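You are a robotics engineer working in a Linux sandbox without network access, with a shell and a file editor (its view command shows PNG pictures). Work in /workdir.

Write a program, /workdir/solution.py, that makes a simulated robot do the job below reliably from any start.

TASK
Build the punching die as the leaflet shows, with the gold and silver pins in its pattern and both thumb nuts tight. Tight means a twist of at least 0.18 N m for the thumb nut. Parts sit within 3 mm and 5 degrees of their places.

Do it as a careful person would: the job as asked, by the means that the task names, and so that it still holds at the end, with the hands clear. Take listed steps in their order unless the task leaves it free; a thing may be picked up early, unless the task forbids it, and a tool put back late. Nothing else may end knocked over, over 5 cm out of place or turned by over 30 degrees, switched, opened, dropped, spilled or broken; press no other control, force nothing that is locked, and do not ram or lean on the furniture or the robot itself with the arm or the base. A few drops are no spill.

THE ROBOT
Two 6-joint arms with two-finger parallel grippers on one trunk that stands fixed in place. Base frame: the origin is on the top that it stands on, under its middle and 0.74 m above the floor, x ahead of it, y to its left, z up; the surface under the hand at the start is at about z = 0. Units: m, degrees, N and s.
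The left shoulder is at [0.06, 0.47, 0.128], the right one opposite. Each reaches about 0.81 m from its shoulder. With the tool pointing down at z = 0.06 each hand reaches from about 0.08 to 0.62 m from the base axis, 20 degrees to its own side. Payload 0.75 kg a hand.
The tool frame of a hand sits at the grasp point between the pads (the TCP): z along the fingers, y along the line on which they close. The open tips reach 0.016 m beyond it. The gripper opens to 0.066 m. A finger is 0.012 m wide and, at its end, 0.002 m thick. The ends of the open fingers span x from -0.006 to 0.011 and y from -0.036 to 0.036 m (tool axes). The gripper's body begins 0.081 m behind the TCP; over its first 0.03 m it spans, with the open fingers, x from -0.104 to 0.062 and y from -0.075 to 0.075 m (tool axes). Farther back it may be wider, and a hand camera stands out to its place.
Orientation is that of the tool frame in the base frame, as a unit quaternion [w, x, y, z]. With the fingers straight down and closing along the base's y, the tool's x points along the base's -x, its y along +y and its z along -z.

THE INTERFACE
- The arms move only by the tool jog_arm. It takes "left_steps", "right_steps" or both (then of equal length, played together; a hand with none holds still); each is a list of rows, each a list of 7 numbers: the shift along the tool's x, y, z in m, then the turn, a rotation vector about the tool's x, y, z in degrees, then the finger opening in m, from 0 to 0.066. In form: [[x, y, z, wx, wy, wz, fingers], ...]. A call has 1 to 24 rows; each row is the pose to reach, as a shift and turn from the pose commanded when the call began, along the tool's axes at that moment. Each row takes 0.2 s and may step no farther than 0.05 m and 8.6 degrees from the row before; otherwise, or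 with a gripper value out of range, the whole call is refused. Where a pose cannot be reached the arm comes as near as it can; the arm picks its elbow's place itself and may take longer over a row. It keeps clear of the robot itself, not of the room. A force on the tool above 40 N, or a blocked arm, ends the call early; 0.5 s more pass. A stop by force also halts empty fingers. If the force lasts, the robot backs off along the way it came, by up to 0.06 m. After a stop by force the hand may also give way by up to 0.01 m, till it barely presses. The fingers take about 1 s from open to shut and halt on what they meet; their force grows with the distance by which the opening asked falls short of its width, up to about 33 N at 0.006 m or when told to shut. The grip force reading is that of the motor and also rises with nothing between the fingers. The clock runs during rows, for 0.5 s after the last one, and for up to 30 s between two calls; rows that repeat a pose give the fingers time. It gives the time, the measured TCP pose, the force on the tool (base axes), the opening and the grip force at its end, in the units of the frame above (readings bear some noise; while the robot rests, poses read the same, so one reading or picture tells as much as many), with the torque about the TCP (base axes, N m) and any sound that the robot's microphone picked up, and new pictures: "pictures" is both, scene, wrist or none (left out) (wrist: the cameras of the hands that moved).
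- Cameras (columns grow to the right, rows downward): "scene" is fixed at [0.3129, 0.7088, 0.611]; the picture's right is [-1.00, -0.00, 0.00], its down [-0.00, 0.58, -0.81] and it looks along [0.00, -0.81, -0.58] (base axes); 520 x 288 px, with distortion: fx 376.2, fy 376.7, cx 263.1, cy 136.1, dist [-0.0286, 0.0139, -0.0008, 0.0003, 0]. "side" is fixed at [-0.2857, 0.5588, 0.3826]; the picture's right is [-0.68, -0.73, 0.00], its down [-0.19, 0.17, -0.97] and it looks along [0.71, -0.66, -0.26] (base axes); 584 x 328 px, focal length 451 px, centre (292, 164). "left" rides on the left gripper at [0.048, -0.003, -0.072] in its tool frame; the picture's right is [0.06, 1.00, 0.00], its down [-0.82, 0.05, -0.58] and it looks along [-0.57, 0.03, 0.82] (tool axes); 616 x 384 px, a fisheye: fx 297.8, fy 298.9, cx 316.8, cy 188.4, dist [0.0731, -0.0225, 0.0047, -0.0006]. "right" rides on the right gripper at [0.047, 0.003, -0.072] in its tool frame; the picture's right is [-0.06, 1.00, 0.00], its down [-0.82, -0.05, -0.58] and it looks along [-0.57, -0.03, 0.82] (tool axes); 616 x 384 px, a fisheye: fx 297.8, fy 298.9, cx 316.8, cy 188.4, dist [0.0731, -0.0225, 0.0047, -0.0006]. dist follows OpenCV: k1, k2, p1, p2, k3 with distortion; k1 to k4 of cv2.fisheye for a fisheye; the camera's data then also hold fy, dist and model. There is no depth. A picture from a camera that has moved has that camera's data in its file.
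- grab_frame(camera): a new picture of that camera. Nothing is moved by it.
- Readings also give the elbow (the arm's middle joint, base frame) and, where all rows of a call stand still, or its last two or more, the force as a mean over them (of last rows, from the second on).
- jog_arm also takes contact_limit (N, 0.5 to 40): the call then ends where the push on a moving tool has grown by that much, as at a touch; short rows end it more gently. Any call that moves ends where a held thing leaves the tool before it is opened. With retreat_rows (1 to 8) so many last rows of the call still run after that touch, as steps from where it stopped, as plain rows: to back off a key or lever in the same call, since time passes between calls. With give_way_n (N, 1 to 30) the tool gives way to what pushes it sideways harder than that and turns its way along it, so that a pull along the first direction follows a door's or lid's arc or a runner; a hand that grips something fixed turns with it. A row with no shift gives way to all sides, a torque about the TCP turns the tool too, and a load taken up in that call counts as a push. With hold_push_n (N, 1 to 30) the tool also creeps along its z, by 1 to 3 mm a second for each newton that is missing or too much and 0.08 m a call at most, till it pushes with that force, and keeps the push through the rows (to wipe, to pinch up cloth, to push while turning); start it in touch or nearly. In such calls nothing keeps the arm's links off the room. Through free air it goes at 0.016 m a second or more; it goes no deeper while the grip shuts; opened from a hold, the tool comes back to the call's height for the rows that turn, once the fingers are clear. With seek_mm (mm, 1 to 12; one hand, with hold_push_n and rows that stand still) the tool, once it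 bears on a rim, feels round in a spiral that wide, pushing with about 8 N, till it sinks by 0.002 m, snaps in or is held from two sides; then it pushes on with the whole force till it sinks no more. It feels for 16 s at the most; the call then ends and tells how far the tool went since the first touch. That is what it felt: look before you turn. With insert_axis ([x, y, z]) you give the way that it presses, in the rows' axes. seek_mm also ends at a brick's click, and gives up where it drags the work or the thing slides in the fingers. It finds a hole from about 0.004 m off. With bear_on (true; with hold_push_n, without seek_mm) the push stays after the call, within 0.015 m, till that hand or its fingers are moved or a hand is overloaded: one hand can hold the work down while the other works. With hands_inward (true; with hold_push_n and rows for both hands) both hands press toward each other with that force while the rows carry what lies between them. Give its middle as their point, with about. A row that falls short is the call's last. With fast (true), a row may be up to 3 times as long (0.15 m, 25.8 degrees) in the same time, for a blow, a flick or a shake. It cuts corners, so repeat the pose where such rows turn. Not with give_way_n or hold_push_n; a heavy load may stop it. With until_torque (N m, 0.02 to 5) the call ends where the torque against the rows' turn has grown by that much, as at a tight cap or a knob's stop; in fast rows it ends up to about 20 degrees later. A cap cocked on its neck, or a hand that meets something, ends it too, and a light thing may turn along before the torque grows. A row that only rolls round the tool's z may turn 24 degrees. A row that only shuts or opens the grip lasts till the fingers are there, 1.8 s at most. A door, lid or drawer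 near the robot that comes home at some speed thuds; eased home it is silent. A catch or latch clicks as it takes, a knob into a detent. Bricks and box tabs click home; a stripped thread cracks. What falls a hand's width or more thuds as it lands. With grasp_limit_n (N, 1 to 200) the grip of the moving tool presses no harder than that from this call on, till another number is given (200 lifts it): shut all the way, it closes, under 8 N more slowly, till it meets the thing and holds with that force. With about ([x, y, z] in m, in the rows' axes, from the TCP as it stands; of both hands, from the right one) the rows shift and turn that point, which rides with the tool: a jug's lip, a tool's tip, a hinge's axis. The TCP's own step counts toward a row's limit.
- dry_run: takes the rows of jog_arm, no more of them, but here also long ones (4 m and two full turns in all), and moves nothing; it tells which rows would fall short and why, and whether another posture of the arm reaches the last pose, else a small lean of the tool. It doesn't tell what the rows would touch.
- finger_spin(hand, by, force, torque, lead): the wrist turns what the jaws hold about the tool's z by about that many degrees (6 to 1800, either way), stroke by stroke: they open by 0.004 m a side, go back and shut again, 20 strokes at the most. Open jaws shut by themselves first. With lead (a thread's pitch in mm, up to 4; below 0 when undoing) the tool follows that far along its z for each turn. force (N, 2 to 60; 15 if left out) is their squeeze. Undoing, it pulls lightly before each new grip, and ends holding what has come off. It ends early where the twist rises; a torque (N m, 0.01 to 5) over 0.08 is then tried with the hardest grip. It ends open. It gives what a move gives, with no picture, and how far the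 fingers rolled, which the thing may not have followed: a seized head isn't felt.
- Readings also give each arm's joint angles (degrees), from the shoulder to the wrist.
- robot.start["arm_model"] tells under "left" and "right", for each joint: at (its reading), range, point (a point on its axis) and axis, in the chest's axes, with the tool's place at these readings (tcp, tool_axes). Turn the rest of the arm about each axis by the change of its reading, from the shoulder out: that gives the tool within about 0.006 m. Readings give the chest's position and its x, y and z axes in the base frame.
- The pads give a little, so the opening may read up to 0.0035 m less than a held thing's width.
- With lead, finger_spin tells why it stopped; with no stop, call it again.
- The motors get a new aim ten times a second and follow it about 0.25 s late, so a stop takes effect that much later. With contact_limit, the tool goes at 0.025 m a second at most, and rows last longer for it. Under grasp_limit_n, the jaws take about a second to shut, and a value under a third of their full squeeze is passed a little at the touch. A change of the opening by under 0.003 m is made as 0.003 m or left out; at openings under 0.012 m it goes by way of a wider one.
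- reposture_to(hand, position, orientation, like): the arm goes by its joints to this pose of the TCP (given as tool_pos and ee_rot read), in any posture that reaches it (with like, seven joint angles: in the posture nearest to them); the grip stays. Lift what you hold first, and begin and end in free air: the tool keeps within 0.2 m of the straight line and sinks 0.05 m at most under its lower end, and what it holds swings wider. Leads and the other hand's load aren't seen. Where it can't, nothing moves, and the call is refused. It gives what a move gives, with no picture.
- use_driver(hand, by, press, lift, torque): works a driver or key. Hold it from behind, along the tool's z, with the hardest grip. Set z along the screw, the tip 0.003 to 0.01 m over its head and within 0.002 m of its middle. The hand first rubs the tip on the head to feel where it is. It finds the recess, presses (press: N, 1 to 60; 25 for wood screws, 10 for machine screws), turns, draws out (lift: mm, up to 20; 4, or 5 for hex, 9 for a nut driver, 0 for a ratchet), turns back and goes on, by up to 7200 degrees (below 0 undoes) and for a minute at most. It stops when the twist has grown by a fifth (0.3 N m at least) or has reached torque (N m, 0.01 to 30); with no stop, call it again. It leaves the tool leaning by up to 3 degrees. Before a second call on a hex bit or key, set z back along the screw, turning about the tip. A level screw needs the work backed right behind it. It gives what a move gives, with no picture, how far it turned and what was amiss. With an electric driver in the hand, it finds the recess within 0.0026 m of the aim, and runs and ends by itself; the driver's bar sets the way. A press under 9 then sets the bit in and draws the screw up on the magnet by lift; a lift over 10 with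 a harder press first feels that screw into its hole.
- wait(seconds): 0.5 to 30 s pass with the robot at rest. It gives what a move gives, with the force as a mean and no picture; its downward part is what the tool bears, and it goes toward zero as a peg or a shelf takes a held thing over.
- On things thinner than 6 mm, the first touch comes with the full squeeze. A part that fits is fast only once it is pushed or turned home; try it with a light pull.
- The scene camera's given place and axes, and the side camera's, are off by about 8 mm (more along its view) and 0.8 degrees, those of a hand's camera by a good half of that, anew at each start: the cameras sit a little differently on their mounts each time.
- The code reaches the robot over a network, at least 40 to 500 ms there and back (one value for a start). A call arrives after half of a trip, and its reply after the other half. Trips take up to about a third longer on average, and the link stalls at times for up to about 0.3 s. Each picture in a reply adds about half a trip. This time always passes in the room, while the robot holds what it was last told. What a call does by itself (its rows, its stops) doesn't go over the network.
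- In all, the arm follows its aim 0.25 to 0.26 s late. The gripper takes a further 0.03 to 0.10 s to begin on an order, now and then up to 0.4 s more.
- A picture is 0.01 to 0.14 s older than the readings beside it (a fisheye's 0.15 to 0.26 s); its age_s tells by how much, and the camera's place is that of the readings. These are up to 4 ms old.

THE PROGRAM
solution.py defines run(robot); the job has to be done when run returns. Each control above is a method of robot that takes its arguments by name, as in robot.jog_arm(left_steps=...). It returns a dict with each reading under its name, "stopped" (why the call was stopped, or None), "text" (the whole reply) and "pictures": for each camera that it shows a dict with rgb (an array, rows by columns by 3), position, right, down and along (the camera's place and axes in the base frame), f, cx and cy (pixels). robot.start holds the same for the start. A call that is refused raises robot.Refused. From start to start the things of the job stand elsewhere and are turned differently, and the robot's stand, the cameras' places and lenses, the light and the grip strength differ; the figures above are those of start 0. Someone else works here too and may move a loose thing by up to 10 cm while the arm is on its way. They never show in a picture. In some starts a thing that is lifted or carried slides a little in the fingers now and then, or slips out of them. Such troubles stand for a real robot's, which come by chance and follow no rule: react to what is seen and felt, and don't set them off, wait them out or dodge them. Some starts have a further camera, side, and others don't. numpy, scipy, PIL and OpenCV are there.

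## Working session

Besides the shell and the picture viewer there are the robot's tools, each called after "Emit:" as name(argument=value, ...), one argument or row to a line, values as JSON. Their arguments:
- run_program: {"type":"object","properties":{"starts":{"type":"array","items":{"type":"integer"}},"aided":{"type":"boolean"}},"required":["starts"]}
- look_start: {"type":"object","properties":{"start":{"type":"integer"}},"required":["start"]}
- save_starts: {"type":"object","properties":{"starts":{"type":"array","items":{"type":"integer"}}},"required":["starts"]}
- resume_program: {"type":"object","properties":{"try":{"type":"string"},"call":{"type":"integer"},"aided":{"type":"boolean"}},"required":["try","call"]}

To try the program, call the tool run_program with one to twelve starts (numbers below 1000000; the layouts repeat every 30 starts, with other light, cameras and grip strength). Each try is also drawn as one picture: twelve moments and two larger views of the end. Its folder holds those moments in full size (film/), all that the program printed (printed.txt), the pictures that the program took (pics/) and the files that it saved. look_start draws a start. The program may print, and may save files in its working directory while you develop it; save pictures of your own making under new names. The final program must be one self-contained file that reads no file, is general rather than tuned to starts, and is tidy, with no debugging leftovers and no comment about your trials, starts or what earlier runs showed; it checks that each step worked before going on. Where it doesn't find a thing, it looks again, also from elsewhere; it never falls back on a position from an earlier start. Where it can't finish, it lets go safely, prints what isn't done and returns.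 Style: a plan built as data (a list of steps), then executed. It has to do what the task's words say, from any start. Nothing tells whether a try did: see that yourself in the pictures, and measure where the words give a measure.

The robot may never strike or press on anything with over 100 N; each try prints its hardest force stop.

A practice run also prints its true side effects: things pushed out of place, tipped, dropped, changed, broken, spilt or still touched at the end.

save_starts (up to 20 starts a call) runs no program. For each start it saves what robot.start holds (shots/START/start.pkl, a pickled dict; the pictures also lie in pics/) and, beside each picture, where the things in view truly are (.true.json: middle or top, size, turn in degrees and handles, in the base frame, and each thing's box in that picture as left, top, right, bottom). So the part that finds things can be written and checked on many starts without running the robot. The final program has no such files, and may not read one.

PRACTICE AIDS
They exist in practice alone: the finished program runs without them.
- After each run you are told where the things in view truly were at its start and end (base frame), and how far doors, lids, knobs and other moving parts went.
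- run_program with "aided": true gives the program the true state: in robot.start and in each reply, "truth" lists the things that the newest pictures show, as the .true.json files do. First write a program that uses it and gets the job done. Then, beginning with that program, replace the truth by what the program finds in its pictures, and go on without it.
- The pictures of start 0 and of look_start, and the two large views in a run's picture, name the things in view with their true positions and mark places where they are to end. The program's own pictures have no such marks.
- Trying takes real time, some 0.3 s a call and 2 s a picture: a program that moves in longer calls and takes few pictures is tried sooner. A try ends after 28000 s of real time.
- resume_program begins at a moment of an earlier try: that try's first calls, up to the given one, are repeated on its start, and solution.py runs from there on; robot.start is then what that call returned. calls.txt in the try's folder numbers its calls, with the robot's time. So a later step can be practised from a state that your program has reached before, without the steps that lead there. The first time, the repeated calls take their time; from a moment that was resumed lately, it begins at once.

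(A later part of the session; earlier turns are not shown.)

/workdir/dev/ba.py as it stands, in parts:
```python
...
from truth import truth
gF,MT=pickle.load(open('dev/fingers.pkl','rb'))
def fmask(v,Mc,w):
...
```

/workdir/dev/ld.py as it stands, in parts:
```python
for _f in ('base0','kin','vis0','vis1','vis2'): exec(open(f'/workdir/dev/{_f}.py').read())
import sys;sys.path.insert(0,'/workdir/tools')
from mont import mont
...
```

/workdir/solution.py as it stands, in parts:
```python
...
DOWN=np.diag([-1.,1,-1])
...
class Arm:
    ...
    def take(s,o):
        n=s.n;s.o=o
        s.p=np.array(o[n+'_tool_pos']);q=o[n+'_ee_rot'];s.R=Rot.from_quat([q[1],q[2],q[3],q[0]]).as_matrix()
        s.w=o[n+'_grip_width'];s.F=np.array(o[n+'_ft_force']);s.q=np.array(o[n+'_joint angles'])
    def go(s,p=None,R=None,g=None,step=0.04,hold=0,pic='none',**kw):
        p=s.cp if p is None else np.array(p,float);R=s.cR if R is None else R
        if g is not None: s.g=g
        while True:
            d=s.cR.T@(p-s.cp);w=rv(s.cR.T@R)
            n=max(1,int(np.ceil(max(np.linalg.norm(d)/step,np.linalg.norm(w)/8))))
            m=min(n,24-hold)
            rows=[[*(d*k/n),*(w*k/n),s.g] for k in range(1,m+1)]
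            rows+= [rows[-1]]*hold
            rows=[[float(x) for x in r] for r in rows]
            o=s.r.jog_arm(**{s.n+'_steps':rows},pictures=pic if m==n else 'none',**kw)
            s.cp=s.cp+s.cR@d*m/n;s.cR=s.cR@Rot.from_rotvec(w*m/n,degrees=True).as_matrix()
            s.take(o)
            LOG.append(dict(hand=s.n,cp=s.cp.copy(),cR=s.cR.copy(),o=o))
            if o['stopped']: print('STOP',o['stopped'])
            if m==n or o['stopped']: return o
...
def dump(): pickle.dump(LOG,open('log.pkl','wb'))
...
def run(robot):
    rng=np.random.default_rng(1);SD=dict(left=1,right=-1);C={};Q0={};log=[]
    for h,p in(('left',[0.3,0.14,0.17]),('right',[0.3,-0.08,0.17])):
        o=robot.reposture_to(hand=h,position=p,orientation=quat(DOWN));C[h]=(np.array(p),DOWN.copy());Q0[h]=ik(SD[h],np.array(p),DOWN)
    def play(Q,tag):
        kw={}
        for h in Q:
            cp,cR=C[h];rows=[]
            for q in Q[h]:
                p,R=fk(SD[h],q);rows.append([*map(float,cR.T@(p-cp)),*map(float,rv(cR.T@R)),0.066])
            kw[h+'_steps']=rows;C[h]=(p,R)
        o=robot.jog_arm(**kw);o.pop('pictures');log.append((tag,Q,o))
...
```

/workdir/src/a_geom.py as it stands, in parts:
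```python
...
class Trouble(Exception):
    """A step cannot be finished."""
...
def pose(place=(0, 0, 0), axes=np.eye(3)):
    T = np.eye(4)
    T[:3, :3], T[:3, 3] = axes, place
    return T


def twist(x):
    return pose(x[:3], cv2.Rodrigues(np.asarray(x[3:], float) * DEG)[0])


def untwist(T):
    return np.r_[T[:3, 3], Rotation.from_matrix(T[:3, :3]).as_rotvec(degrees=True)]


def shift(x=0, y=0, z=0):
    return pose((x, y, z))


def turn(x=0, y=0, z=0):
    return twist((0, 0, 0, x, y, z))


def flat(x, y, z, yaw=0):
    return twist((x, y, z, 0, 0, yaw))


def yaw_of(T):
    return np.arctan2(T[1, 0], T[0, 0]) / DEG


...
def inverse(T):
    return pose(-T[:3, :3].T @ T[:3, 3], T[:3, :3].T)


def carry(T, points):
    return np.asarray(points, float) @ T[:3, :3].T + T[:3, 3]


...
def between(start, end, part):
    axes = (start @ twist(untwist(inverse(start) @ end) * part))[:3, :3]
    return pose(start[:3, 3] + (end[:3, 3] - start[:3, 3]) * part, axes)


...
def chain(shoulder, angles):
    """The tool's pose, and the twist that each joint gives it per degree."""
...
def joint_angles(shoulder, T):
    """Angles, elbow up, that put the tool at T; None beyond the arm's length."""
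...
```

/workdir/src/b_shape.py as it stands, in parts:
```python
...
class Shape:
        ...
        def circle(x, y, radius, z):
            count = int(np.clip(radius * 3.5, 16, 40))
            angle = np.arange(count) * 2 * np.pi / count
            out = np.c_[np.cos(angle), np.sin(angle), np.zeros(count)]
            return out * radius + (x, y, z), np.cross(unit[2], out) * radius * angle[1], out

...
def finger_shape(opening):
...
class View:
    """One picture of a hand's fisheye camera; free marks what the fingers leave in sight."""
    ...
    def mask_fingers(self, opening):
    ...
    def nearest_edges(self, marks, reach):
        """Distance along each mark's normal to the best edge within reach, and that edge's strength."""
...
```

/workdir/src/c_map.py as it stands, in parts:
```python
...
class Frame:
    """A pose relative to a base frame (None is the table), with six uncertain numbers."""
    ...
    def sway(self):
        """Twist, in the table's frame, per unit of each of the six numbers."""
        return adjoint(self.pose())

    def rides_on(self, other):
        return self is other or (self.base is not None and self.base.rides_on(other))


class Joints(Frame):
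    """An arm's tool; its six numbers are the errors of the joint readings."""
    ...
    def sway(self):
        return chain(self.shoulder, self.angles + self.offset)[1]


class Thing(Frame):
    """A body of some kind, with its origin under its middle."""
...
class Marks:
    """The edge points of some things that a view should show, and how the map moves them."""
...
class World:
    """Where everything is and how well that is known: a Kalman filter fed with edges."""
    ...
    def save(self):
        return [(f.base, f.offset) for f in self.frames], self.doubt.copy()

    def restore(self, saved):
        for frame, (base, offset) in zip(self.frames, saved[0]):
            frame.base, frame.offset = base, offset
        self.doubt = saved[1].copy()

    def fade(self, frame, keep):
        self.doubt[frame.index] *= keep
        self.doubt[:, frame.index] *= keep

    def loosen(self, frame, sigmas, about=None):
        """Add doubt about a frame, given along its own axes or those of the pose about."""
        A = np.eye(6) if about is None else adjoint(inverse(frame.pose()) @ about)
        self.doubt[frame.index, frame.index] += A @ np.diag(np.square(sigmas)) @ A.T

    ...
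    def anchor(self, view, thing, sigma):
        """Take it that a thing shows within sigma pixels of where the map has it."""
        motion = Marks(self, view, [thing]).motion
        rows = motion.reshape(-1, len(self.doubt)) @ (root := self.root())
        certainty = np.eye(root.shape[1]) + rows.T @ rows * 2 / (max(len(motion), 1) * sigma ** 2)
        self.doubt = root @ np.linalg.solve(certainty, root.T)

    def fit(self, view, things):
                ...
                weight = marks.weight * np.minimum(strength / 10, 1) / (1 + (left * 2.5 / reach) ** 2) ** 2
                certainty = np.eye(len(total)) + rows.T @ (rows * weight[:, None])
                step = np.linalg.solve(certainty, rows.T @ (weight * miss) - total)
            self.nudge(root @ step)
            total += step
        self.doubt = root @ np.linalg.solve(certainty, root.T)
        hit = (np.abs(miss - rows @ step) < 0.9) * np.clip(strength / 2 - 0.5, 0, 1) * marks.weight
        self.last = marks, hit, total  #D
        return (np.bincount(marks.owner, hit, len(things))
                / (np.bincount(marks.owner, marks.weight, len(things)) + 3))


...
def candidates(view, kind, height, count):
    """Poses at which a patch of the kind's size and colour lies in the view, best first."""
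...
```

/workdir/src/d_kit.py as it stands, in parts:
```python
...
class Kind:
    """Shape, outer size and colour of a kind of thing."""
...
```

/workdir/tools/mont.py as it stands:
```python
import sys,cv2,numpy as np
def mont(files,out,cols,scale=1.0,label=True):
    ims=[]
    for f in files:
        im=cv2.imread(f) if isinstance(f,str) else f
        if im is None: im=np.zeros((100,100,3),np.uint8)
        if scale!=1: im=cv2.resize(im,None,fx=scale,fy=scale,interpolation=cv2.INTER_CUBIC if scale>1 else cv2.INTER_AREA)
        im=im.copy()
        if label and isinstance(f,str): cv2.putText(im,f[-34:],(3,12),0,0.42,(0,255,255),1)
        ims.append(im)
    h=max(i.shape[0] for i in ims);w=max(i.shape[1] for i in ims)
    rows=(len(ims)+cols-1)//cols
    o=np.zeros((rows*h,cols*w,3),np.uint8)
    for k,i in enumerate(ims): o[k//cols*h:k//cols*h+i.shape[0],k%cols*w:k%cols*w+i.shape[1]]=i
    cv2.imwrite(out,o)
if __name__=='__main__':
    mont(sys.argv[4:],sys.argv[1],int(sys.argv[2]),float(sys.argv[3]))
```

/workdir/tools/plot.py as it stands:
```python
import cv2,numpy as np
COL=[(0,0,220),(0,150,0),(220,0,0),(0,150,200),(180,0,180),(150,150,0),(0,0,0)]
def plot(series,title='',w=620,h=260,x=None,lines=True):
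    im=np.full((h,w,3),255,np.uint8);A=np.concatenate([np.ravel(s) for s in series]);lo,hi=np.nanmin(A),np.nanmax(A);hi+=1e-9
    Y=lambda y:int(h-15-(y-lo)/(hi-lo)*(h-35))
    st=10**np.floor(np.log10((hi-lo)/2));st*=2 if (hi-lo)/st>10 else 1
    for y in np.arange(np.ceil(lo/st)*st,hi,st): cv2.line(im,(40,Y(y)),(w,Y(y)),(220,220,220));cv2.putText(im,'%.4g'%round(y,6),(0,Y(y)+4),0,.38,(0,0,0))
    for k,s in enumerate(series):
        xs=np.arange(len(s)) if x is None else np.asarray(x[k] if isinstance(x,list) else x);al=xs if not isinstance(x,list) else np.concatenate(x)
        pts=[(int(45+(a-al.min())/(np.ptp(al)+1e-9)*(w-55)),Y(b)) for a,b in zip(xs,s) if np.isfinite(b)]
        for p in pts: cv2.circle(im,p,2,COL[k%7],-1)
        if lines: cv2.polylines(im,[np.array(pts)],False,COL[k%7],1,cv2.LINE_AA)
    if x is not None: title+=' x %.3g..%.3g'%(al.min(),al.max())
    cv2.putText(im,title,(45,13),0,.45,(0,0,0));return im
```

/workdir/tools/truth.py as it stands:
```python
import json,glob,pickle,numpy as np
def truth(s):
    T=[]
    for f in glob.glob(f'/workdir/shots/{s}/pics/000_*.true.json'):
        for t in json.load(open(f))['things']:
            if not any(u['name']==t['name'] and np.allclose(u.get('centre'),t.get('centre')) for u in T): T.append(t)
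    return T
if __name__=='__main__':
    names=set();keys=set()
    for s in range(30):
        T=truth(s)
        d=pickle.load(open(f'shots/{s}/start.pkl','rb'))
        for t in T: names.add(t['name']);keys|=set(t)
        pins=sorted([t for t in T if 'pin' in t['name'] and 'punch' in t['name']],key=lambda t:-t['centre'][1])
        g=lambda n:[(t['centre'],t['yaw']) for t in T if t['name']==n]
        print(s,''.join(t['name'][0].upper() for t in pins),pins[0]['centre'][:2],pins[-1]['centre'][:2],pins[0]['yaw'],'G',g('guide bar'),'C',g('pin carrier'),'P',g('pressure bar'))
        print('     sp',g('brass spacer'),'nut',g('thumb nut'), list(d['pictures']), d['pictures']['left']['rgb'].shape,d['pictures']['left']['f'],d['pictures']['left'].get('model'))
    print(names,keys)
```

```bash
cd /workdir && cat > src/e_arm.py <<'E'
# ---------------------------------------------------------------- the arms

CAMERA_MOUNTS = {'left': (47.4, -2.9, -71.9, -28.11, -26.41, 83.63),
                 'right': (47.6, 2.8, -71.9, -26.88, -28.55, 90.2)}
JOINT_SCATTER = np.array([0.08, 0.12, 0.18, 0.1, 0.16, 0.14])
OPEN = 66


class Arm:
    """An arm with friction in its joints: each joint is told to go a lead beyond where it shall stop."""

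    def __init__(self, robot, world, name):
        self.robot, self.world, self.name = robot, world, name
        self.side = 1 if name == 'left' else -1
        self.joints = Joints(world, (60, 470 * self.side, 128))
        self.hand = Frame(world, self.joints, shift())
        self.camera = Frame(world, self.hand, twist(CAMERA_MOUNTS[name]))
        world.loosen(self.joints, (0.5, 0.6, 0.6, 2, 2, 2))
        world.loosen(self.camera, (3, 3, 5, 0.4, 0.4, 0.4))
        self.leads = np.array([[-0.14, -2.45, -0.8, -0.18, -0.25, -0.15], [0.14, -0.1, 0.15, 0.18, 0.25, 0.25]])
        self.read(robot.start)
        self.told, self.grip = self.joints.angles.copy(), OPEN
        self.in_step, self.last_look = False, None

    def read(self, reply):
        w, x, y, z = reply[self.name + '_ee_rot']
        T = pose(np.array(reply[self.name + '_tool_pos']) * 1000, Rotation.from_quat((x, y, z, w)).as_matrix())
        angles = joint_angles(self.joints.shoulder, T)
        if angles is None:
            raise Trouble(f'the {self.name} arm is stretched out')
        self.joints.angles, self.opening = angles, reply[self.name + '_grip_width'] * 1000
        return reply

    def angles_for(self, T):
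        """Joint readings at which the hand truly is at T; None if it cannot get there."""
        angles = joint_angles(self.joints.shoulder, T @ inverse(self.hand.offset))
        if angles is not None:
            angles -= self.joints.offset
            if ((angles > JOINT_RANGE[0]) & (angles < JOINT_RANGE[1])).all():
                return angles
        return None

    def get_in_step(self):
        """Give an absolute order, so that later relative rows start from a known pose."""
        self.told = self.joints.angles + self.leads.mean(0)
        T = chain(self.joints.shoulder, self.told)[0]
        x, y, z, w = Rotation.from_matrix(T[:3, :3]).as_quat().tolist()
        self.read(self.robot.reposture_to(hand=self.name, position=(T[:3, 3] / 1000).tolist(),
                                          orientation=[w, x, y, z]))
        self.in_step = True

    def play(self, orders, **options):
        """Send joint orders as rows; false if the robot stopped early."""
        rows, before = [], self.told
        for order in orders:
            move = untwist(inverse(chain(self.joints.shoulder, before)[0]) @ chain(self.joints.shoulder, order)[0])
            count = int(max(np.linalg.norm(move[:3]) / 45, np.linalg.norm(move[3:]) / 8)) + 1
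            rows.extend(np.linspace(before, order, count + 1)[1:])
            before = order
        for first in range(0, len(rows), 24):
            batch, origin = rows[first:first + 24], inverse(chain(self.joints.shoulder, self.told)[0])
            moves = [untwist(origin @ chain(self.joints.shoulder, row)[0]) for row in batch]
            steps = [[*(m[:3] / 1000).tolist(), *m[3:].tolist(), float(self.grip) / 1000] for m in moves]
            before = self.joints.angles  #D
            reply = self.read(self.robot.jog_arm(**{self.name + '_steps': steps}, pictures='none', **options))
            self.told = batch[-1]
            MOVES.append(dict(hand=self.name, before=before, rows=batch, after=self.joints.angles, grip=self.grip, w=self.opening, call=self.robot.count, t=reply['time_s'], F=reply[self.name + '_ft_force'], held=[t.name for t in self.world.things if t.base is self.hand]))  #D
            if reply['stopped']:
                log('STOP', reply['stopped'])  #D
                self.told, self.in_step = self.joints.angles.copy(), False
                return False
        return True

    def follow(self, path, free=True):
        """Run along a list of joint angles; in free air, learn the leads from where that ends."""
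        at, way, orders = self.joints.angles, np.zeros(6), []
        for angles in path:
            moves = np.abs(angles - at) > 0.03
            way, at = np.where(moves, np.sign(angles - at), way), np.where(moves, angles, at)
            orders.append(at + self.leads.mean(0) + way * np.ptp(self.leads, axis=0) / 2)
        done = self.play(orders + orders[-1:])
        MOVES[-1].update(way=way, goal=at, free=free, leads=self.leads.copy())  #D
        if done and free and self.in_step:
            lesson = np.clip(at - self.joints.angles, -0.6, 0.6) * 0.3
            self.leads += [lesson * (way < 0), lesson * (way > 0)]
        return done

    def straight(self, start, end, pace):
        """Joint angles along a straight line, about pace mm apart and closer toward its end."""
        move = untwist(inverse(start) @ end)
        count = int(max(np.linalg.norm(move[:3]) / pace, np.linalg.norm(move[3:]) / 6) * 1.3) + 1
        path = [self.angles_for(between(start, end, part)) for part in eased(count)]
        if any(angles is None for angles in path):
            raise Trouble(f'a place is beyond the reach of the {self.name} arm')
        return path

    def slide(self, goal, pace=10, free=True):
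        return self.follow(self.straight(self.hand.pose(), goal, pace), free)

    def raised(self, T, level):
        """T lifted to a level, and drawn toward the shoulder as far as the reach demands."""
        T = shift(z=max(level - T[2, 3], 0)) @ T
        inward = np.append((self.joints.shoulder - T[:3, 3])[:2], 0)
        for part in np.arange(0, 0.5, 0.01):
            angles = self.angles_for(shift(*inward * part) @ T)
            if angles is not None and angles[2] > JOINT_RANGE[0, 2] + 10:
                return shift(*inward * part) @ T
        raise Trouble(f'the {self.name} arm cannot get over the work')

    def travel(self, goal, level):
        """Up to a level, across by the joints, and down to the goal."""
        start = self.hand.pose()
        up, over = self.raised(start, level), self.raised(goal, level)
        path = self.straight(start, up, 20) if up[2, 3] > start[2, 3] + 2 else []
        a, b = self.angles_for(up), self.angles_for(over)
        count = int(max(np.linalg.norm((up - over)[:3, 3]) / 25, np.abs(b - a).max() / 7) * 1.3) + 1
        path += [a + (b - a) * part for part in eased(count)]
        if over[2, 3] > goal[2, 3]:
            path += self.straight(over, goal, 20)
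        if not self.follow(path):
            raise Trouble(f'the {self.name} arm met something on its way')
        if not self.in_step:
            self.get_in_step()

    def settle(self, goal, points, within, tries=8):
        """Bring points that ride with the hand to their places at the goal, moving few joints at a time."""
        places = carry(goal, points)
        weights = np.r_[np.tile((1, 1, within / 1.2), len(points)) / np.sqrt(len(points)), (within / 1.2,) * 3]
        for _ in range(tries):
            now = self.hand.pose()
            at, slant = carry(now, points), goal[:3, :3] @ untwist(inverse(now) @ goal)[3:]
            miss = np.r_[(places - at).ravel(), slant] * weights
            log('  settle', (places - at).ravel(), slant)  #D
            if np.hypot(*(places - at).T[:2]).max() < within and np.linalg.norm(miss) < 1.5 * within:
                return True
            twists = self.joints.sway()
            effect = np.vstack([*(twists[:3] + np.cross(twists[3:].T, p).T * DEG for p in at), twists[3:]])
            effect *= weights[:, None]
            scatter = ((effect * JOINT_SCATTER) ** 2).sum(0) * 0.3
            best = np.inf, None
            for choice in range(1, 64):
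                used = (choice >> np.arange(6)) % 2
                step = np.linalg.lstsq(effect * used, miss, rcond=None)[0] * used
                cost = ((miss - effect @ step) ** 2).sum() + scatter @ used
                if cost < best[0]:
                    best = cost, step
            log('     step', best[1])  #D
            if not self.follow([self.joints.angles + best[1]]):
                return False
        return False

    def dip(self, depth, free=False):
        """Lower the hand by the shoulder alone: the other joints stay stuck, so it does not stray."""
        twists = self.joints.sway()
        fall = -(twists[:3, 1] + np.cross(twists[3:, 1], self.hand.pose()[:3, 3]) * DEG)[2]
        parts = np.linspace(0, 1, int(abs(depth) / 3) + 2)[1:]
        return self.follow([self.joints.angles + np.eye(6)[1] * depth / fall * part for part in parts], free)

    def set_grip(self, opening, **options):
        self.grip = opening
        return self.play([self.joints.angles + self.leads.mean(0)] * 2, **options)

    def view(self):
        """Take a picture. The hand's unexplained error is partly new wherever it has moved."""
        picture = self.read(self.robot.grab_frame(camera=self.name))['pictures'][self.name]
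        now, keep = self.hand.pose(), 0
        if self.last_look is not None:
            move = untwist(inverse(self.last_look) @ now)
            keep = 0.98 * np.exp(-np.linalg.norm(move[:3]) / 400 - np.linalg.norm(move[3:]) / 150)
        self.hand.offset, self.last_look = twist(untwist(self.hand.offset) * keep), now
        self.world.fade(self.hand, keep)
        self.world.loosen(self.hand, np.sqrt(1 - keep ** 2) * np.array([1, 1, 1, 0.25, 0.25, 0.25]))
        view = View(picture, self.camera)
        view.mask_fingers(self.opening)
        view.call = self.robot.count; view.opening = self.opening  #D
        return view


def eased(count):
    """Parts of a way, with a soft start and stop."""
    parts = np.arange(1, count + 1) / count
    return parts - np.sin(2 * np.pi * parts) / (4 * np.pi)


E
cat > src/f_job.py <<'E'
# ---------------------------------------------------------------- the work

SEEN = 0.35                    # share of a thing's outline that has to lie on edges
OVER_ALL = POST_TOP + 22       # what travels keeps above this height
ON_TABLE = (1, 1, 0.02, 0.005, 0.005, 1)

# Places of the hand (x, y, z, yaw) from which the left or the right camera overlooks the table.
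LOOKOUTS = {'left': ((265, 150, 290, 0), (215, 230, 260, 0), (350, 170, 260, 0), (170, 130, 270, 0)),
            'right': ((265, -150, 290, 0), (300, -300, 260, 90), (380, -170, 250, 0), (170, -130, 270, 0))}


class Job:
    def __init__(self, robot):
        self.world = world = World()
        self.arms = {name: Arm(robot, world, name) for name in ('left', 'right')}
        self.things = {}
        for name, kind in (('die', DIE), ('tray', TRAY), ('rack', RACK), ('guide bar', GUIDE_BAR),
                           ('pin carrier', PIN_CARRIER), ('pressure bar', PRESSURE_BAR)):
            self.things[name] = Thing(world, name, kind)
        self.die, self.tray, self.rack = (self.things[name] for name in ('die', 'tray', 'rack'))
        for name, kind, x, z in ON_TRAY:
            for side, y in (('left', 30), ('right', -30)):
                self.add_rider(f'{side} {name}', kind, self.tray, shift(x, y, z))
        for number, x in enumerate(RACK_HOLES):
            self.add_rider(f'pin {number + 1}', GOLD_PIN if number in (1, 2, 4, 5) else SILVER_PIN, self.rack, shift(x, 0, RACK_FLOOR))

    def add_rider(self, name, kind, base, offset):
        self.things[name] = Thing(self.world, name, kind, base, offset)
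        self.world.loosen(self.things[name], (0.3, 0.3, 0.1, 0.2, 0.2, 0))

    def riders(self, base):
        return [thing for thing in self.world.things if thing.rides_on(base)]

    # ------------------------------------------------------------ seeing

    def match(self, view, things, need=SEEN):
        """Fit things to a view; the map keeps the result only if the first of them is there."""
        saved = self.world.save()
        snap(self, view, things)  #D
        shares = self.world.fit(view, things)
        overlay(self, view, things, shares, saved)  #D
        if shares[0] < need:
            self.world.restore(saved)
        return shares[0] >= need

    def spot(self, view, thing, height):
        """Look for a thing anywhere in a view."""
        before, was_known, best = self.world.save(), thing.known, (SEEN, None)
        group = self.riders(thing)
        for guess in candidates(view, thing.kind, height, 3):
            self.world.put(thing, None, facing(guess, thing), np.multiply(ON_TABLE, (60, 60, 1, 1, 1, 20)))
            self.world.anchor(view, thing, 4)
            snap(self, view, group)  #D
            shares = self.world.fit(view, group)
            overlay(self, view, group, shares, before)  #D
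            share = (shares[0] + np.median(shares)) / 2
            if share > best[0]:
                best = share, self.world.save()
            self.world.restore(before)
            if share > 0.6:
                break
        thing.known = was_known
        if best[1]:
            self.world.restore(best[1])
            for member in group:
                member.known = True
        return best[1] is not None

    def find(self, hand, name, first=0):
        arm, thing = self.arms[hand], self.things[name]
        self.make_way(arm)
        for x, y, z, yaw in np.roll(LOOKOUTS[hand], -first, 0):
            arm.grip = OPEN
            arm.travel(flat(x, y, z, yaw) @ DOWN, OVER_ALL + 16)
            if self.spot(arm.view(), thing, RAIL_TOP if thing.kind.length == GUIDE_BAR.length else 0):
                return
        raise Trouble(f'the {name} is nowhere to be seen')

    def observe(self, arm, thing):
        """Measure a thing on the table, and all that rides on it, from where the hand is."""
        view = arm.view()
        for doubt in (0.15, 3):
            self.world.loosen(thing, np.multiply(ON_TABLE, (doubt, doubt, 1, 1, 1, doubt / 3)))
            if self.match(view, self.riders(thing)):
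                return view
        raise Trouble(f'the {thing.name} is not where it was')

    def wake(self, hand):
        """Find out how the camera sits on the hand, from the fingers in its picture."""
        arm = self.arms[hand]
        arm.get_in_step()
        fingers = Thing(self.world, 'fingers', Kind(finger_shape(arm.opening), 0, 0, 0, ''), arm.hand)
        if not self.match(arm.view(), [fingers], 0.5):
            raise Trouble(f'the {hand} camera does not show its fingers')
        self.world.things.remove(fingers)

    # ------------------------------------------------------------ moving

    def make_way(self, arm):
        other = self.arms['right' if arm.name == 'left' else 'left']
        if other.hand.pose()[1, 3] * other.side < 350:
            other.travel(flat(240, 400 * other.side, 200, 0) @ DOWN, 200)

    def choose(self, arm, options):
        """Of (cost, hand pose) pairs, the pose that suits the arm best."""
        best = np.inf, None
        for cost, T in options:
            angles = arm.angles_for(shift(z=35) @ T)
            if angles is not None and arm.angles_for(T) is not None:
                cost += max(50 - angles[2], 0) + abs(angles[5]) / 30
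                if cost < best[0]:
                    best = cost, T
        if best[1] is None:
            raise Trouble(f'a place is beyond the reach of the {arm.name} arm')
        return best[1]

    def pick(self, hand, name):
        arm, thing = self.arms[hand], self.things[name]
        self.make_way(arm)
        fixture = thing.base or thing
        tips, along, force = GRIPS[thing.kind]
        is_bar = thing.kind.length > 50
        options = []
        for yaw in (0, 180) if is_bar else range(0, 360, 15):
            for lean in (0, 10, 20) if thing.kind in (GOLD_PIN, SILVER_PIN) else (0,):
                grip = shift(z=tips + 4) @ turn(z=yaw) @ turn(y=-lean) @ DOWN @ shift(-along, 0, -12)
                options.append((lean * 0.5, thing.pose() @ grip))
        grip = inverse(thing.pose()) @ self.choose(arm, options)
        arm.grip = OPEN
        arm.travel(shift(z=thing.kind.height - tips + 25) @ thing.pose() @ grip, OVER_ALL + 16)
        self.observe(arm, fixture)
        arm.grip = thing.kind.width + 12
        arm.slide(shift(z=thing.kind.height - tips + 4) @ thing.pose() @ grip)
        arm.settle(shift(z=thing.kind.height - tips + 4) @ thing.pose() @ grip, [FINGER_TIP], 0.8, 3)
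        arm.slide(shift(z=1) @ thing.pose() @ grip)
        self.observe(arm, fixture)
        arm.settle(thing.pose() @ grip, [FINGER_TIP], 0.5, 4)
        arm.set_grip(0, grasp_limit_n=force)
        log('grip', arm.opening, untwist(inverse(grip) @ inverse(thing.pose()) @ arm.hand.pose()))  #D
        if abs(arm.opening - thing.kind.width) > 4:
            raise Trouble(f'the fingers missed the {name}')
        self.world.put(thing, arm.hand, thing.pose(), (0.7, 0.7, 0.5, 1, 2, 1), arm.hand.pose() @ shift(along, 0, 12))
        arm.slide(shift(z=40) @ arm.hand.pose(), free=False)
        self.match(arm.view(), [thing])
        log('held', untwist(thing.offset @ grip), arm.opening)  #D

    def fit_on(self, hand, name, x, mouth, seat):
        arm, thing = self.arms[hand], self.things[name]
        is_bar = thing.kind.length > 50
        tips, along, force = GRIPS[thing.kind]
        yaws = (0, 180) if is_bar else range(0, 360, 15)
        hold = self.choose(arm, [(0, self.die.pose() @ flat(x, 0, mouth, yaw) @ inverse(thing.offset)) for yaw in yaws])
        spot = inverse(self.die.pose()) @ hold @ thing.offset
        def goal(height):
            return self.die.pose() @ shift(z=height) @ spot @ inverse(thing.offset)
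        def points():
            return carry(thing.offset, [(x, 0, 0) for x in (POSTS.values() if is_bar else (0,))])
        def look():
            view = self.observe(arm, self.die)
            self.world.loosen(thing, (0.3, 0.1, 0.3, 0.3, 0.7, 0.2), arm.hand.pose() @ shift(along, 0, 12))
            self.match(view, [thing])
            log('at', untwist(inverse(self.die.pose() @ spot) @ thing.pose()), 'w', arm.opening)  #D
        arm.travel(goal(25), goal(OVER_ALL - mouth)[2, 3])
        look()
        arm.slide(goal(4))
        for _ in range(2):
            arm.settle(goal(3), points(), 0.35)
            look()
        arm.settle(goal(3), points(), 0.35)
        arm.dip(9)
        log('dipped', untwist(inverse(self.die.pose() @ spot) @ thing.pose()))  #D
        look()
        if (thing.pose()[2, 3] > mouth - 3):
            raise Trouble('not in')
        arm.slide(goal(seat - mouth + 4), 6, free=False)
        log('low', untwist(inverse(self.die.pose() @ spot) @ thing.pose()))  #D
        arm.dip(thing.pose()[2, 3] - seat + 0.5)
        log('seated', untwist(inverse(self.die.pose() @ spot) @ thing.pose()))  #D
        look()
        arm.set_grip(thing.kind.width + 10)
        self.world.put(thing, self.die, self.die.pose() @ shift(z=seat - mouth) @ spot, (0.3, 0.3, 0.3, 0.1, 0.1, 0.05))
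        arm.slide(shift(z=max(30, POST_TOP + 25 - arm.hand.pose()[2, 3])) @ arm.hand.pose())
        self.observe(arm, self.die)

    def hand_over(self, name):
        arm, thing = self.arms['left'], self.things[name]
        spot = flat(165, 0, 0, 0)
        hold = self.choose(arm, [(0, spot @ turn(z=yaw) @ inverse(thing.offset)) for yaw in range(0, 360, 15)])
        arm.travel(shift(z=6) @ hold, OVER_ALL + 30)
        self.observe(arm, self.die)
        arm.dip(thing.pose()[2, 3] + 1)
        log('down', untwist(thing.pose()))  #D
        arm.set_grip(thing.kind.width + 10)
        self.world.put(thing, None, flat(*thing.pose()[:2, 3], 0), (1, 1, 0.02, 0.005, 0.005, 0))
        arm.slide(shift(z=40) @ arm.hand.pose())


def facing(T, thing):
    """Of the two ways round that a thing's outline allows, the one in which the map counts its parts."""
    wanted = 90 if thing.kind in (DIE, RACK) else 0
    return T if np.cos((yaw_of(T) - wanted) * DEG) > 0 else T @ turn(z=180)


# Height of the fingertips over a part's foot, its place along the tool's x, and the squeeze in N.
GRIPS = {SPACER: (0.8, 3, 200), BUFFER: (9, 3, 200), NUT: (3, 0, 200), GUIDE_BAR: (3, 3, 200),
         PIN_CARRIER: (1, 3, 200), PRESSURE_BAR: (1, 3, 200), GOLD_PIN: (43, 3, 200), SILVER_PIN: (39, 3, 200)}

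PLAN = [('wake', 'left'), ('wake', 'right'),
        ('find', 'right', 'die'), ('find', 'right', 'guide bar', 1), ('find', 'right', 'pin carrier', 1), ('find', 'right', 'pressure bar', 1),
        ('find', 'right', 'rack', 2), ('find', 'left', 'die'), ('find', 'left', 'tray', 1),
        ('pick', 'left', 'left spacer'), ('fit_on', 'left', 'left spacer', POSTS['left'], POST_TOP, 18),
        ('pick', 'left', 'right spacer'), ('hand_over', 'right spacer'),
        ('pick', 'right', 'right spacer'), ('fit_on', 'right', 'right spacer', POSTS['right'], POST_TOP, 18),
        ('pick', 'right', 'guide bar'), ('fit_on', 'right', 'guide bar', 0, POST_TOP, 23),
        ]


def run(robot):
    job = Job(robot)
    for step in PLAN:
        getattr(job, step[0])(*step[1:])
E
cat > src/z_dev.py <<'E'


# ======== development harness (not part of the final program)
import pickle, traceback, base64, zlib, time, os
np.set_printoptions(precision=2, suppress=True, linewidth=200)
MOVES = []; _LOG = []; _N = [0]; _ROBOT = [None]
def log(*a):
    a = [round(float(x), 2) if isinstance(x, (float, np.floating)) else x for x in a]
    with open('log.txt', 'a') as f: print(f'[{_ROBOT[0].count if _ROBOT[0] else 0}]', *a, file=f)
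class _Counted:
    def __init__(s, robot, count): s.r = robot; s.count = count; s.start = robot.start; s.Refused = robot.Refused; s.last = robot.start
    def __getattr__(s, name):
        f = getattr(s.r, name)
        def call(**kw):
            s.count += 1; s.last = f(**kw)
            if name not in ('jog_arm', 'grab_frame', 'reposture_to'): log(name, kw, [l for l in s.last['text'].split('\n') if not l.startswith(('left_', 'right_', 'chest', 'time'))], s.last['stopped'])
            return s.last
        return call
def _state(job):
    plain = (int, float, bool, str, np.ndarray, type(None), np.floating, np.bool_, tuple)
    fr = job.world.frames; kinds = {id(v): k for k, v in globals().items() if isinstance(v, Kind)}
    def enc(v):
        if isinstance(v, Frame): return ('F', fr.index(v))
        if isinstance(v, Kind): return ('K', kinds.get(id(v)))
        if isinstance(v, plain): return ('V', v)
    def attrs(o): return {k: enc(v) for k, v in vars(o).items() if enc(v)}
    return dict(frames=[attrs(f) for f in fr], arms={k: attrs(a) for k, a in job.arms.items()}, job=attrs(job), doubt=job.world.doubt.astype(np.float64))
def _load(job, st):
    fr = job.world.frames
    while len(fr) < len(st['frames']): Frame(job.world, None, shift())
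    def dec(e): return fr[e[1]] if e[0] == 'F' else globals().get(e[1] or '') if e[0] == 'K' else e[1]
    for o, a in [*zip(fr, st['frames']), *((job.arms[k], a) for k, a in st['arms'].items()), (job, st['job'])]:
        for k, e in a.items(): setattr(o, k, dec(e))
        if isinstance(o, Thing) and o.kind: o.shape = o.kind.shape
    job.world.doubt = st['doubt']
def snap(job, view, things):
    _N[0] += 1
    if _ROBOT[0] is None: return
    st = _state(job)
    with open('fits.pkl', 'ab') as f: pickle.dump(zlib.compress(pickle.dumps(dict(n=_N[0], call=view.call, opening=view.opening, hand=[k for k, a in job.arms.items() if a.camera is view.camera][0], things=[t.name for t in things], state=st)), 1), f)
def overlay(job, view, things, shares, saved):
    ch = ''
    if hasattr(job.world, 'last'):
        ch = f'prior {np.linalg.norm(job.world.last[2]):.1f} n {len(job.world.last[1])}'
    log(f' fit#{_N[0]}', ' '.join(f'{t.name}:{s:.2f}' for t, s in zip(things, shares) if s > 0 or t is things[0]), ch)
RESUME = None
def run(robot):
    first, count, st = RESUME if RESUME else (0, 0, None)
    robot = _ROBOT[0] = _Counted(robot, count)
    job = Job(robot); t0 = time.time()
    if st:
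        _load(job, pickle.loads(zlib.decompress(base64.b64decode(st))))
    try:
        for number, step in list(enumerate(PLAN))[first:]:
            with open('checks.pkl', 'ab') as f: pickle.dump((number, robot.count, base64.b64encode(zlib.compress(pickle.dumps(_state(job))))), f)
            log('STEP', number, step, 't', robot.last['time_s'], 'real', time.time() - t0)
            getattr(job, step[0])(*step[1:])
        print('all steps done', robot.count, robot.last['time_s'])
    except Exception as e:
        log(traceback.format_exc()); print('failed at', number, step, repr(e))
    finally:
        pickle.dump(MOVES, open('moves.pkl', 'wb'))
E
cat > build.py <<'E'
#!/usr/bin/env python3
"""build.py [final] [resume RUN STEP]"""
import sys,glob,pickle,re
a=sys.argv[1:]
src=''.join(open(f).read() for f in sorted(glob.glob('/workdir/src/[a-y]_*.py')))
if 'final' in a:
    src=''.join(l for l in src.splitlines(True) if not l.rstrip().endswith('#D'))
else:
    dev=open('/workdir/src/z_dev.py').read()
    if 'resume' in a:
        run,step=a[a.index('resume')+1:][:2];d=glob.glob(f'/workdir/runs/{int(run):03d}_*')[0];f=open(d+'/checks.pkl','rb')
        while True:
            c=pickle.load(f)
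            if c[0]==int(step): break
        if 'as' in a: c=(int(a[a.index('as')+1]),*c[1:])
        dev=dev.replace('RESUME = None',f'RESUME = {c!r}');print('resume',d.split('/')[-1],'call',c[1])
    src+=dev
open('/workdir/solution.py','w').write(src);compile(src,'solution.py','exec')
E
chmod +x build.py; ./build.py; df -h . | tail -1; cat runs/006_start10/calls.txt | head -8
```

```text
/dev/vda        252G  3.1G   79G   4% /
1 0.2 s dry_run
2 0.5 s dry_run
3 2.0 s reposture_to
4 3.5 s reposture_to
5 5.0 s jog_arm
6 6.5 s jog_arm
7 8.1 s jog_arm
8 9.6 s jog_arm
```

```bash
cd /workdir && cat > dev/off.py <<'E'
import sys,os,glob;sys.path.insert(0,'/workdir/tools')
os.system('/workdir/build.py -o' if 0 else 'true')
_src=''.join(open(f).read() for f in sorted(glob.glob('/workdir/src/*.py')));open('/tmp/_all.py','w').write(_src)
exec(compile(_src,'/tmp/_all.py','exec'))
from mont import mont
from plot import plot
from truth import truth
import json
_LINES=[]
def log(*a): _LINES.append(' '.join(map(str,a)))
class Fake:
    count=0
    def __init__(s,start): s.start=start
    def grab_frame(s,camera): return s.start
def start(s): return pickle.load(open(f'/workdir/shots/{s}/start.pkl','rb'))
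def draw(job,view,things,scale=2,txt='',crop=None):
    im=cv2.resize(view.image[...,::-1].astype(np.uint8),None,fx=scale,fy=scale,interpolation=cv2.INTER_CUBIC)
    m=Marks(job.world,view,things)
    if len(m.pixel):
        d,st=view.nearest_edges(m,2)
        for u,a,b in zip(m.pixel,d,st): cv2.circle(im,tuple(np.round(((u+0.5)*scale-0.5)*16).astype(int).tolist()),int(7*scale**.7),(0,255,0) if abs(a)<.9 and b>2 else (255,0,255),-1,cv2.LINE_AA,4)
    if crop: im=im[int(crop[1]*scale):int(crop[3]*scale),int(crop[0]*scale):int(crop[2]*scale)].copy()
    cv2.putText(im,txt,(3,14),0,.5,(0,255,255),1)
    return im
def rundir(r): return glob.glob(f'/workdir/runs/{int(r):03d}_*')[0]
def fits(r):
    out={};f=open(rundir(r)+'/fits.pkl','rb')
    try:
        while True: e=pickle.loads(zlib.decompress(pickle.load(f)));out[e['n']]=e
    except EOFError: return out
_S0=start(0)
def recall(r,e,base=0):
    job=Job(Fake(_S0));_load(job,e['state']);arm=job.arms[e['hand']]
    fs=glob.glob(rundir(r)+f"/pics/{e['call']:03d}_{e['hand']}.png");f=fs[0]
    j=json.load(open(f[:-4]+'.json'));j['rgb']=cv2.imread(f)[...,::-1].copy()
    v=View(j,arm.camera);v.mask_fingers(e['opening']);v.call=e['call'];v.opening=e['opening']
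    return job,v,[job.things[n] for n in e['things'] if n in job.things]
E
cat > dev/t1.py <<'E'
exec(open('/workdir/dev/off.py').read())
Arm.get_in_step=lambda s:None
_,MT=pickle.load(open('dev/fingers.pkl','rb'));ims=[]
for s in range(int(sys.argv[1]),int(sys.argv[2])):
    job=Job(Fake(start(s)));t=time.time();out=[]
    for h in ('left','right'):
        job.wake(h);M=MT[s,h].copy();M[:3,3]=M[:3,3]*1e3+[3.6,0,0]
        out.append(np.abs(carry(inverse(job.arms[h].camera.offset),FINGER_TIP)-carry(inverse(M),FINGER_TIP)).max().round(2))
    V={h:job.arms[h].view() for h in job.arms}
    for h,n,z in (('right','die',0),('right','guide bar',12),('right','pin carrier',12),('right','pressure bar',12),('right','rack',0),('left','tray',0)):
        _LINES.clear();ok=job.spot(V[h],job.things[n],z);T=job.things[n].pose();out.append(f"{n[:7]} {int(ok)} {[l.split(':')[1][:4] for l in _LINES]}".replace("'",''))
    print(s,*out,round(time.time()-t,1))
    ims.append(draw(job,V['right'],[t for t in job.world.things if t.known] or [job.die],1,str(s)))
mont(ims,'v/m1.png',3,0.85)
E
OMP_NUM_THREADS=1 python3 dev/t1.py 0 12
```

```text
0 0.03 0.03 die 1 [0.92] guide b 1 [0.95] pin car 1 [0.91] pressur 1 [0.97] rack 1 [0.96] tray 1 [0.89] 3.8
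1 0.02 0.08 die 1 [0.86] guide b 1 [0.82] pin car 1 [0.93] pressur 1 [0.97] rack 1 [0.97] tray 1 [0.82, 0.96] 3.8
2 0.03 0.04 die 1 [0.90] guide b 1 [0.57, 0.32, 0.97] pin car 1 [0.96] pressur 1 [0.63] rack 1 [0.92, 0.60, 0.55] tray 1 [0.82] 4.1
3 0.03 0.01 die 1 [0.94] guide b 1 [0.63] pin car 1 [0.52, 0.92] pressur 1 [0.90] rack 1 [0.96] tray 1 [0.85] 3.8
4 0.03 0.05 die 1 [0.76] guide b 1 [0.83] pin car 1 [0.88] pressur 1 [0.72] rack 1 [0.85] tray 1 [0.84] 3.7
5 0.02 0.06 die 1 [0.94] guide b 1 [0.85] pin car 1 [0.97] pressur 0 [0.00, 0.00] rack 1 [0.98] tray 1 [0.61, 0.99] 3.8
6 0.04 0.03 die 1 [0.90] guide b 1 [0.76] pin car 1 [0.91] pressur 1 [0.48, 0.97] rack 1 [0.84] tray 1 [0.83] 3.5
7 0.01 0.03 die 1 [0.91] guide b 1 [0.61] pin car 1 [0.98] pressur 1 [0.67] rack 1 [0.95] tray 1 [0.82] 3.1
8 0.02 0.04 die 1 [0.96] guide b 1 [0.97] pin car 1 [0.91] pressur 1 [0.96] rack 1 [0.87] tray 1 [0.82] 3.5
9 0.03 0.07 die 1 [0.89] guide b 1 [0.72] pin car 1 [0.38, 0.00, 0.74] pressur 1 [0.75] rack 1 [0.90] tray 1 [0.70, 0.90] 3.8
10 0.01 0.04 die 1 [0.96] guide b 1 [0.44, 0.38, 0.56] pin car 1 [0.50, 0.00] pressur 1 [0.94] rack 1 [0.81, 0.63, 0.56] tray 1 [0.96] 4.1
11 0.07 0.02 die 1 [0.92] guide b 1 [0.98] pin car 1 [0.98] pressur 1 [0.98] rack 1 [0.93] tray 1 [0.80, 0.35, 0.19] 4.1
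```

View /workdir/v/m1.png

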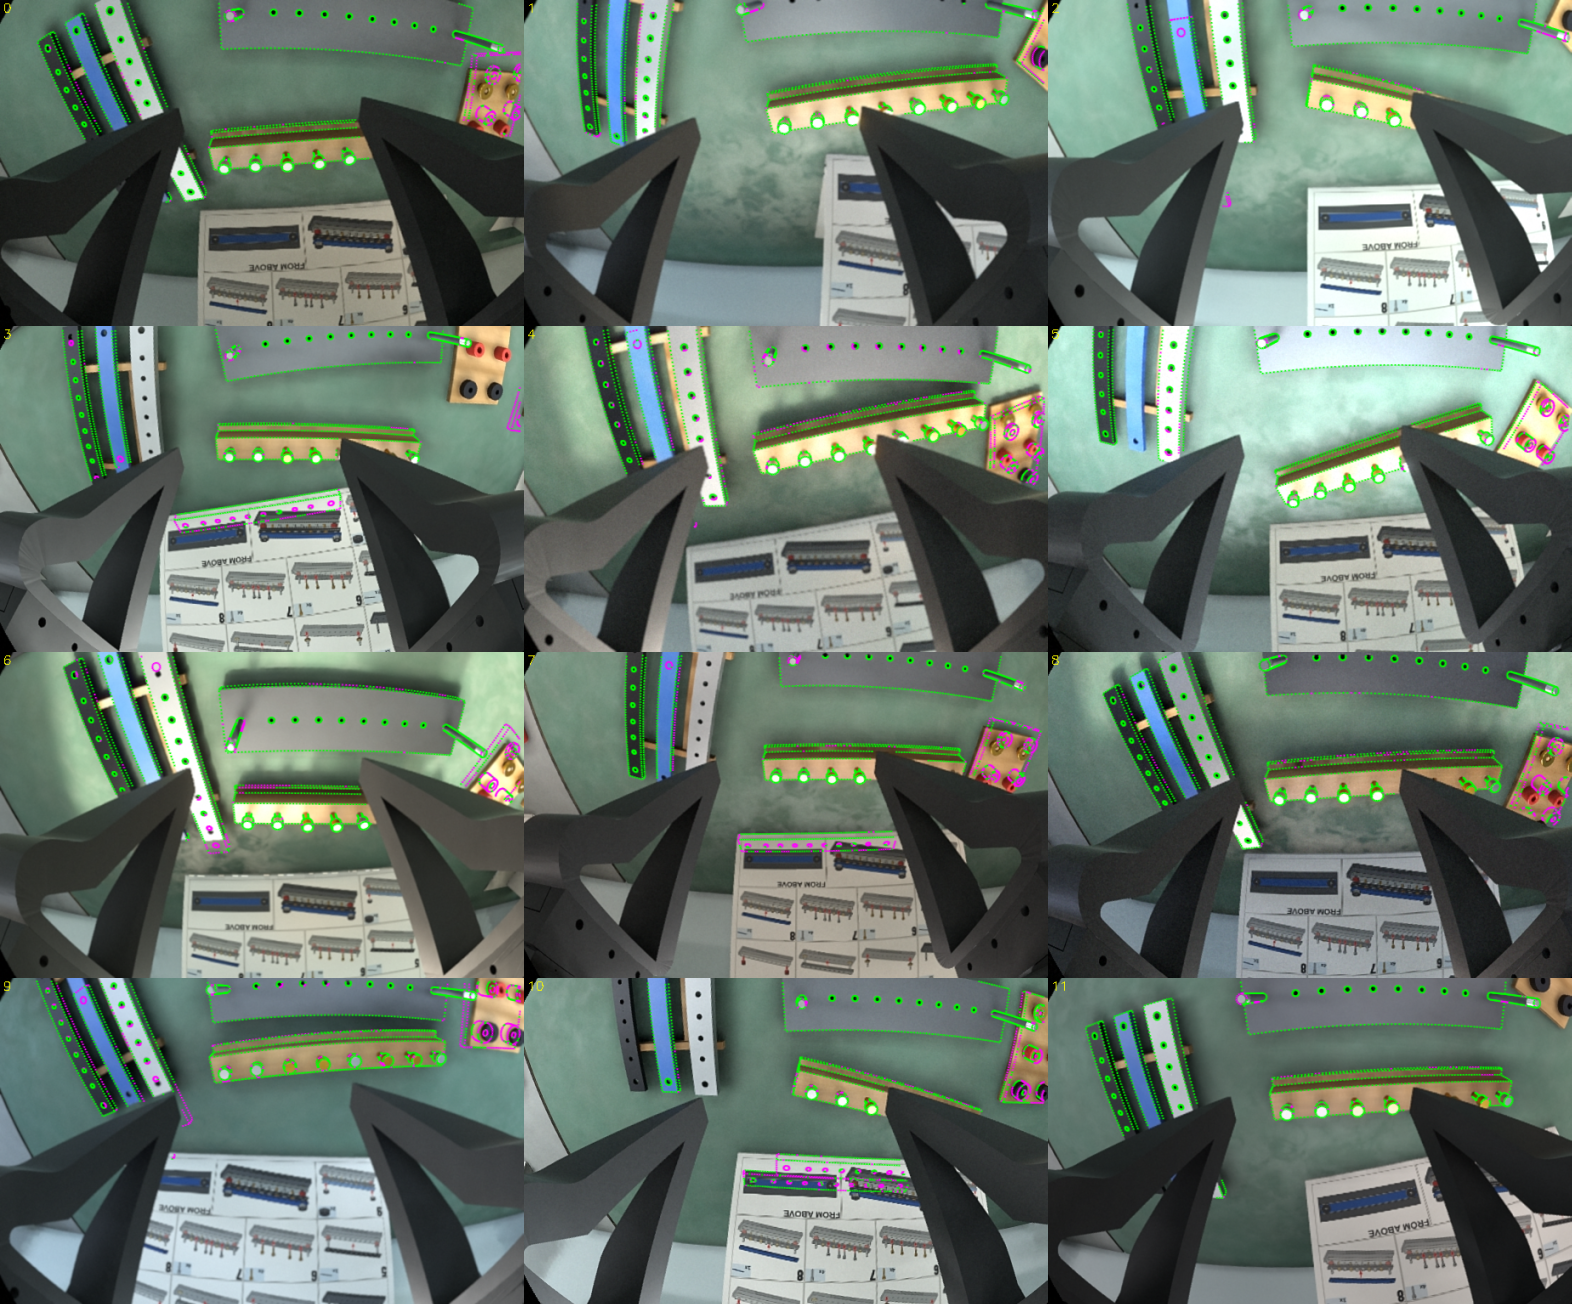

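```bash
cd /workdir && python3 - <<'E'
import re
s=open('src/c_map.py').read()
s=s.replace("""        return (np.bincount(marks.owner, hit, len(things))
                / (np.bincount(marks.owner, marks.weight, len(things)) + 3))
""","""        hits, full = (np.bincount(marks.owner * 2 + marks.dark, w, 2 * len(things)).reshape(-1, 2)
                      for w in (hit, marks.weight))
        return np.minimum(hits[:, 0] / (full[:, 0] + 2), (hits[:, 1] + 8) / (full[:, 1] + 8) + 0.1)
""")
open('src/c_map.py','w').write(s)
s=open('src/f_job.py').read()
s=s.replace("best = self.world.save(), thing.known, (SEEN, None)","best = self.world.save(), thing.known, (0.6, None)").replace("if share > 0.6:","if share > 0.85:")
open('src/f_job.py','w').write(s)
E
./build.py
```

```text
(no output)
```

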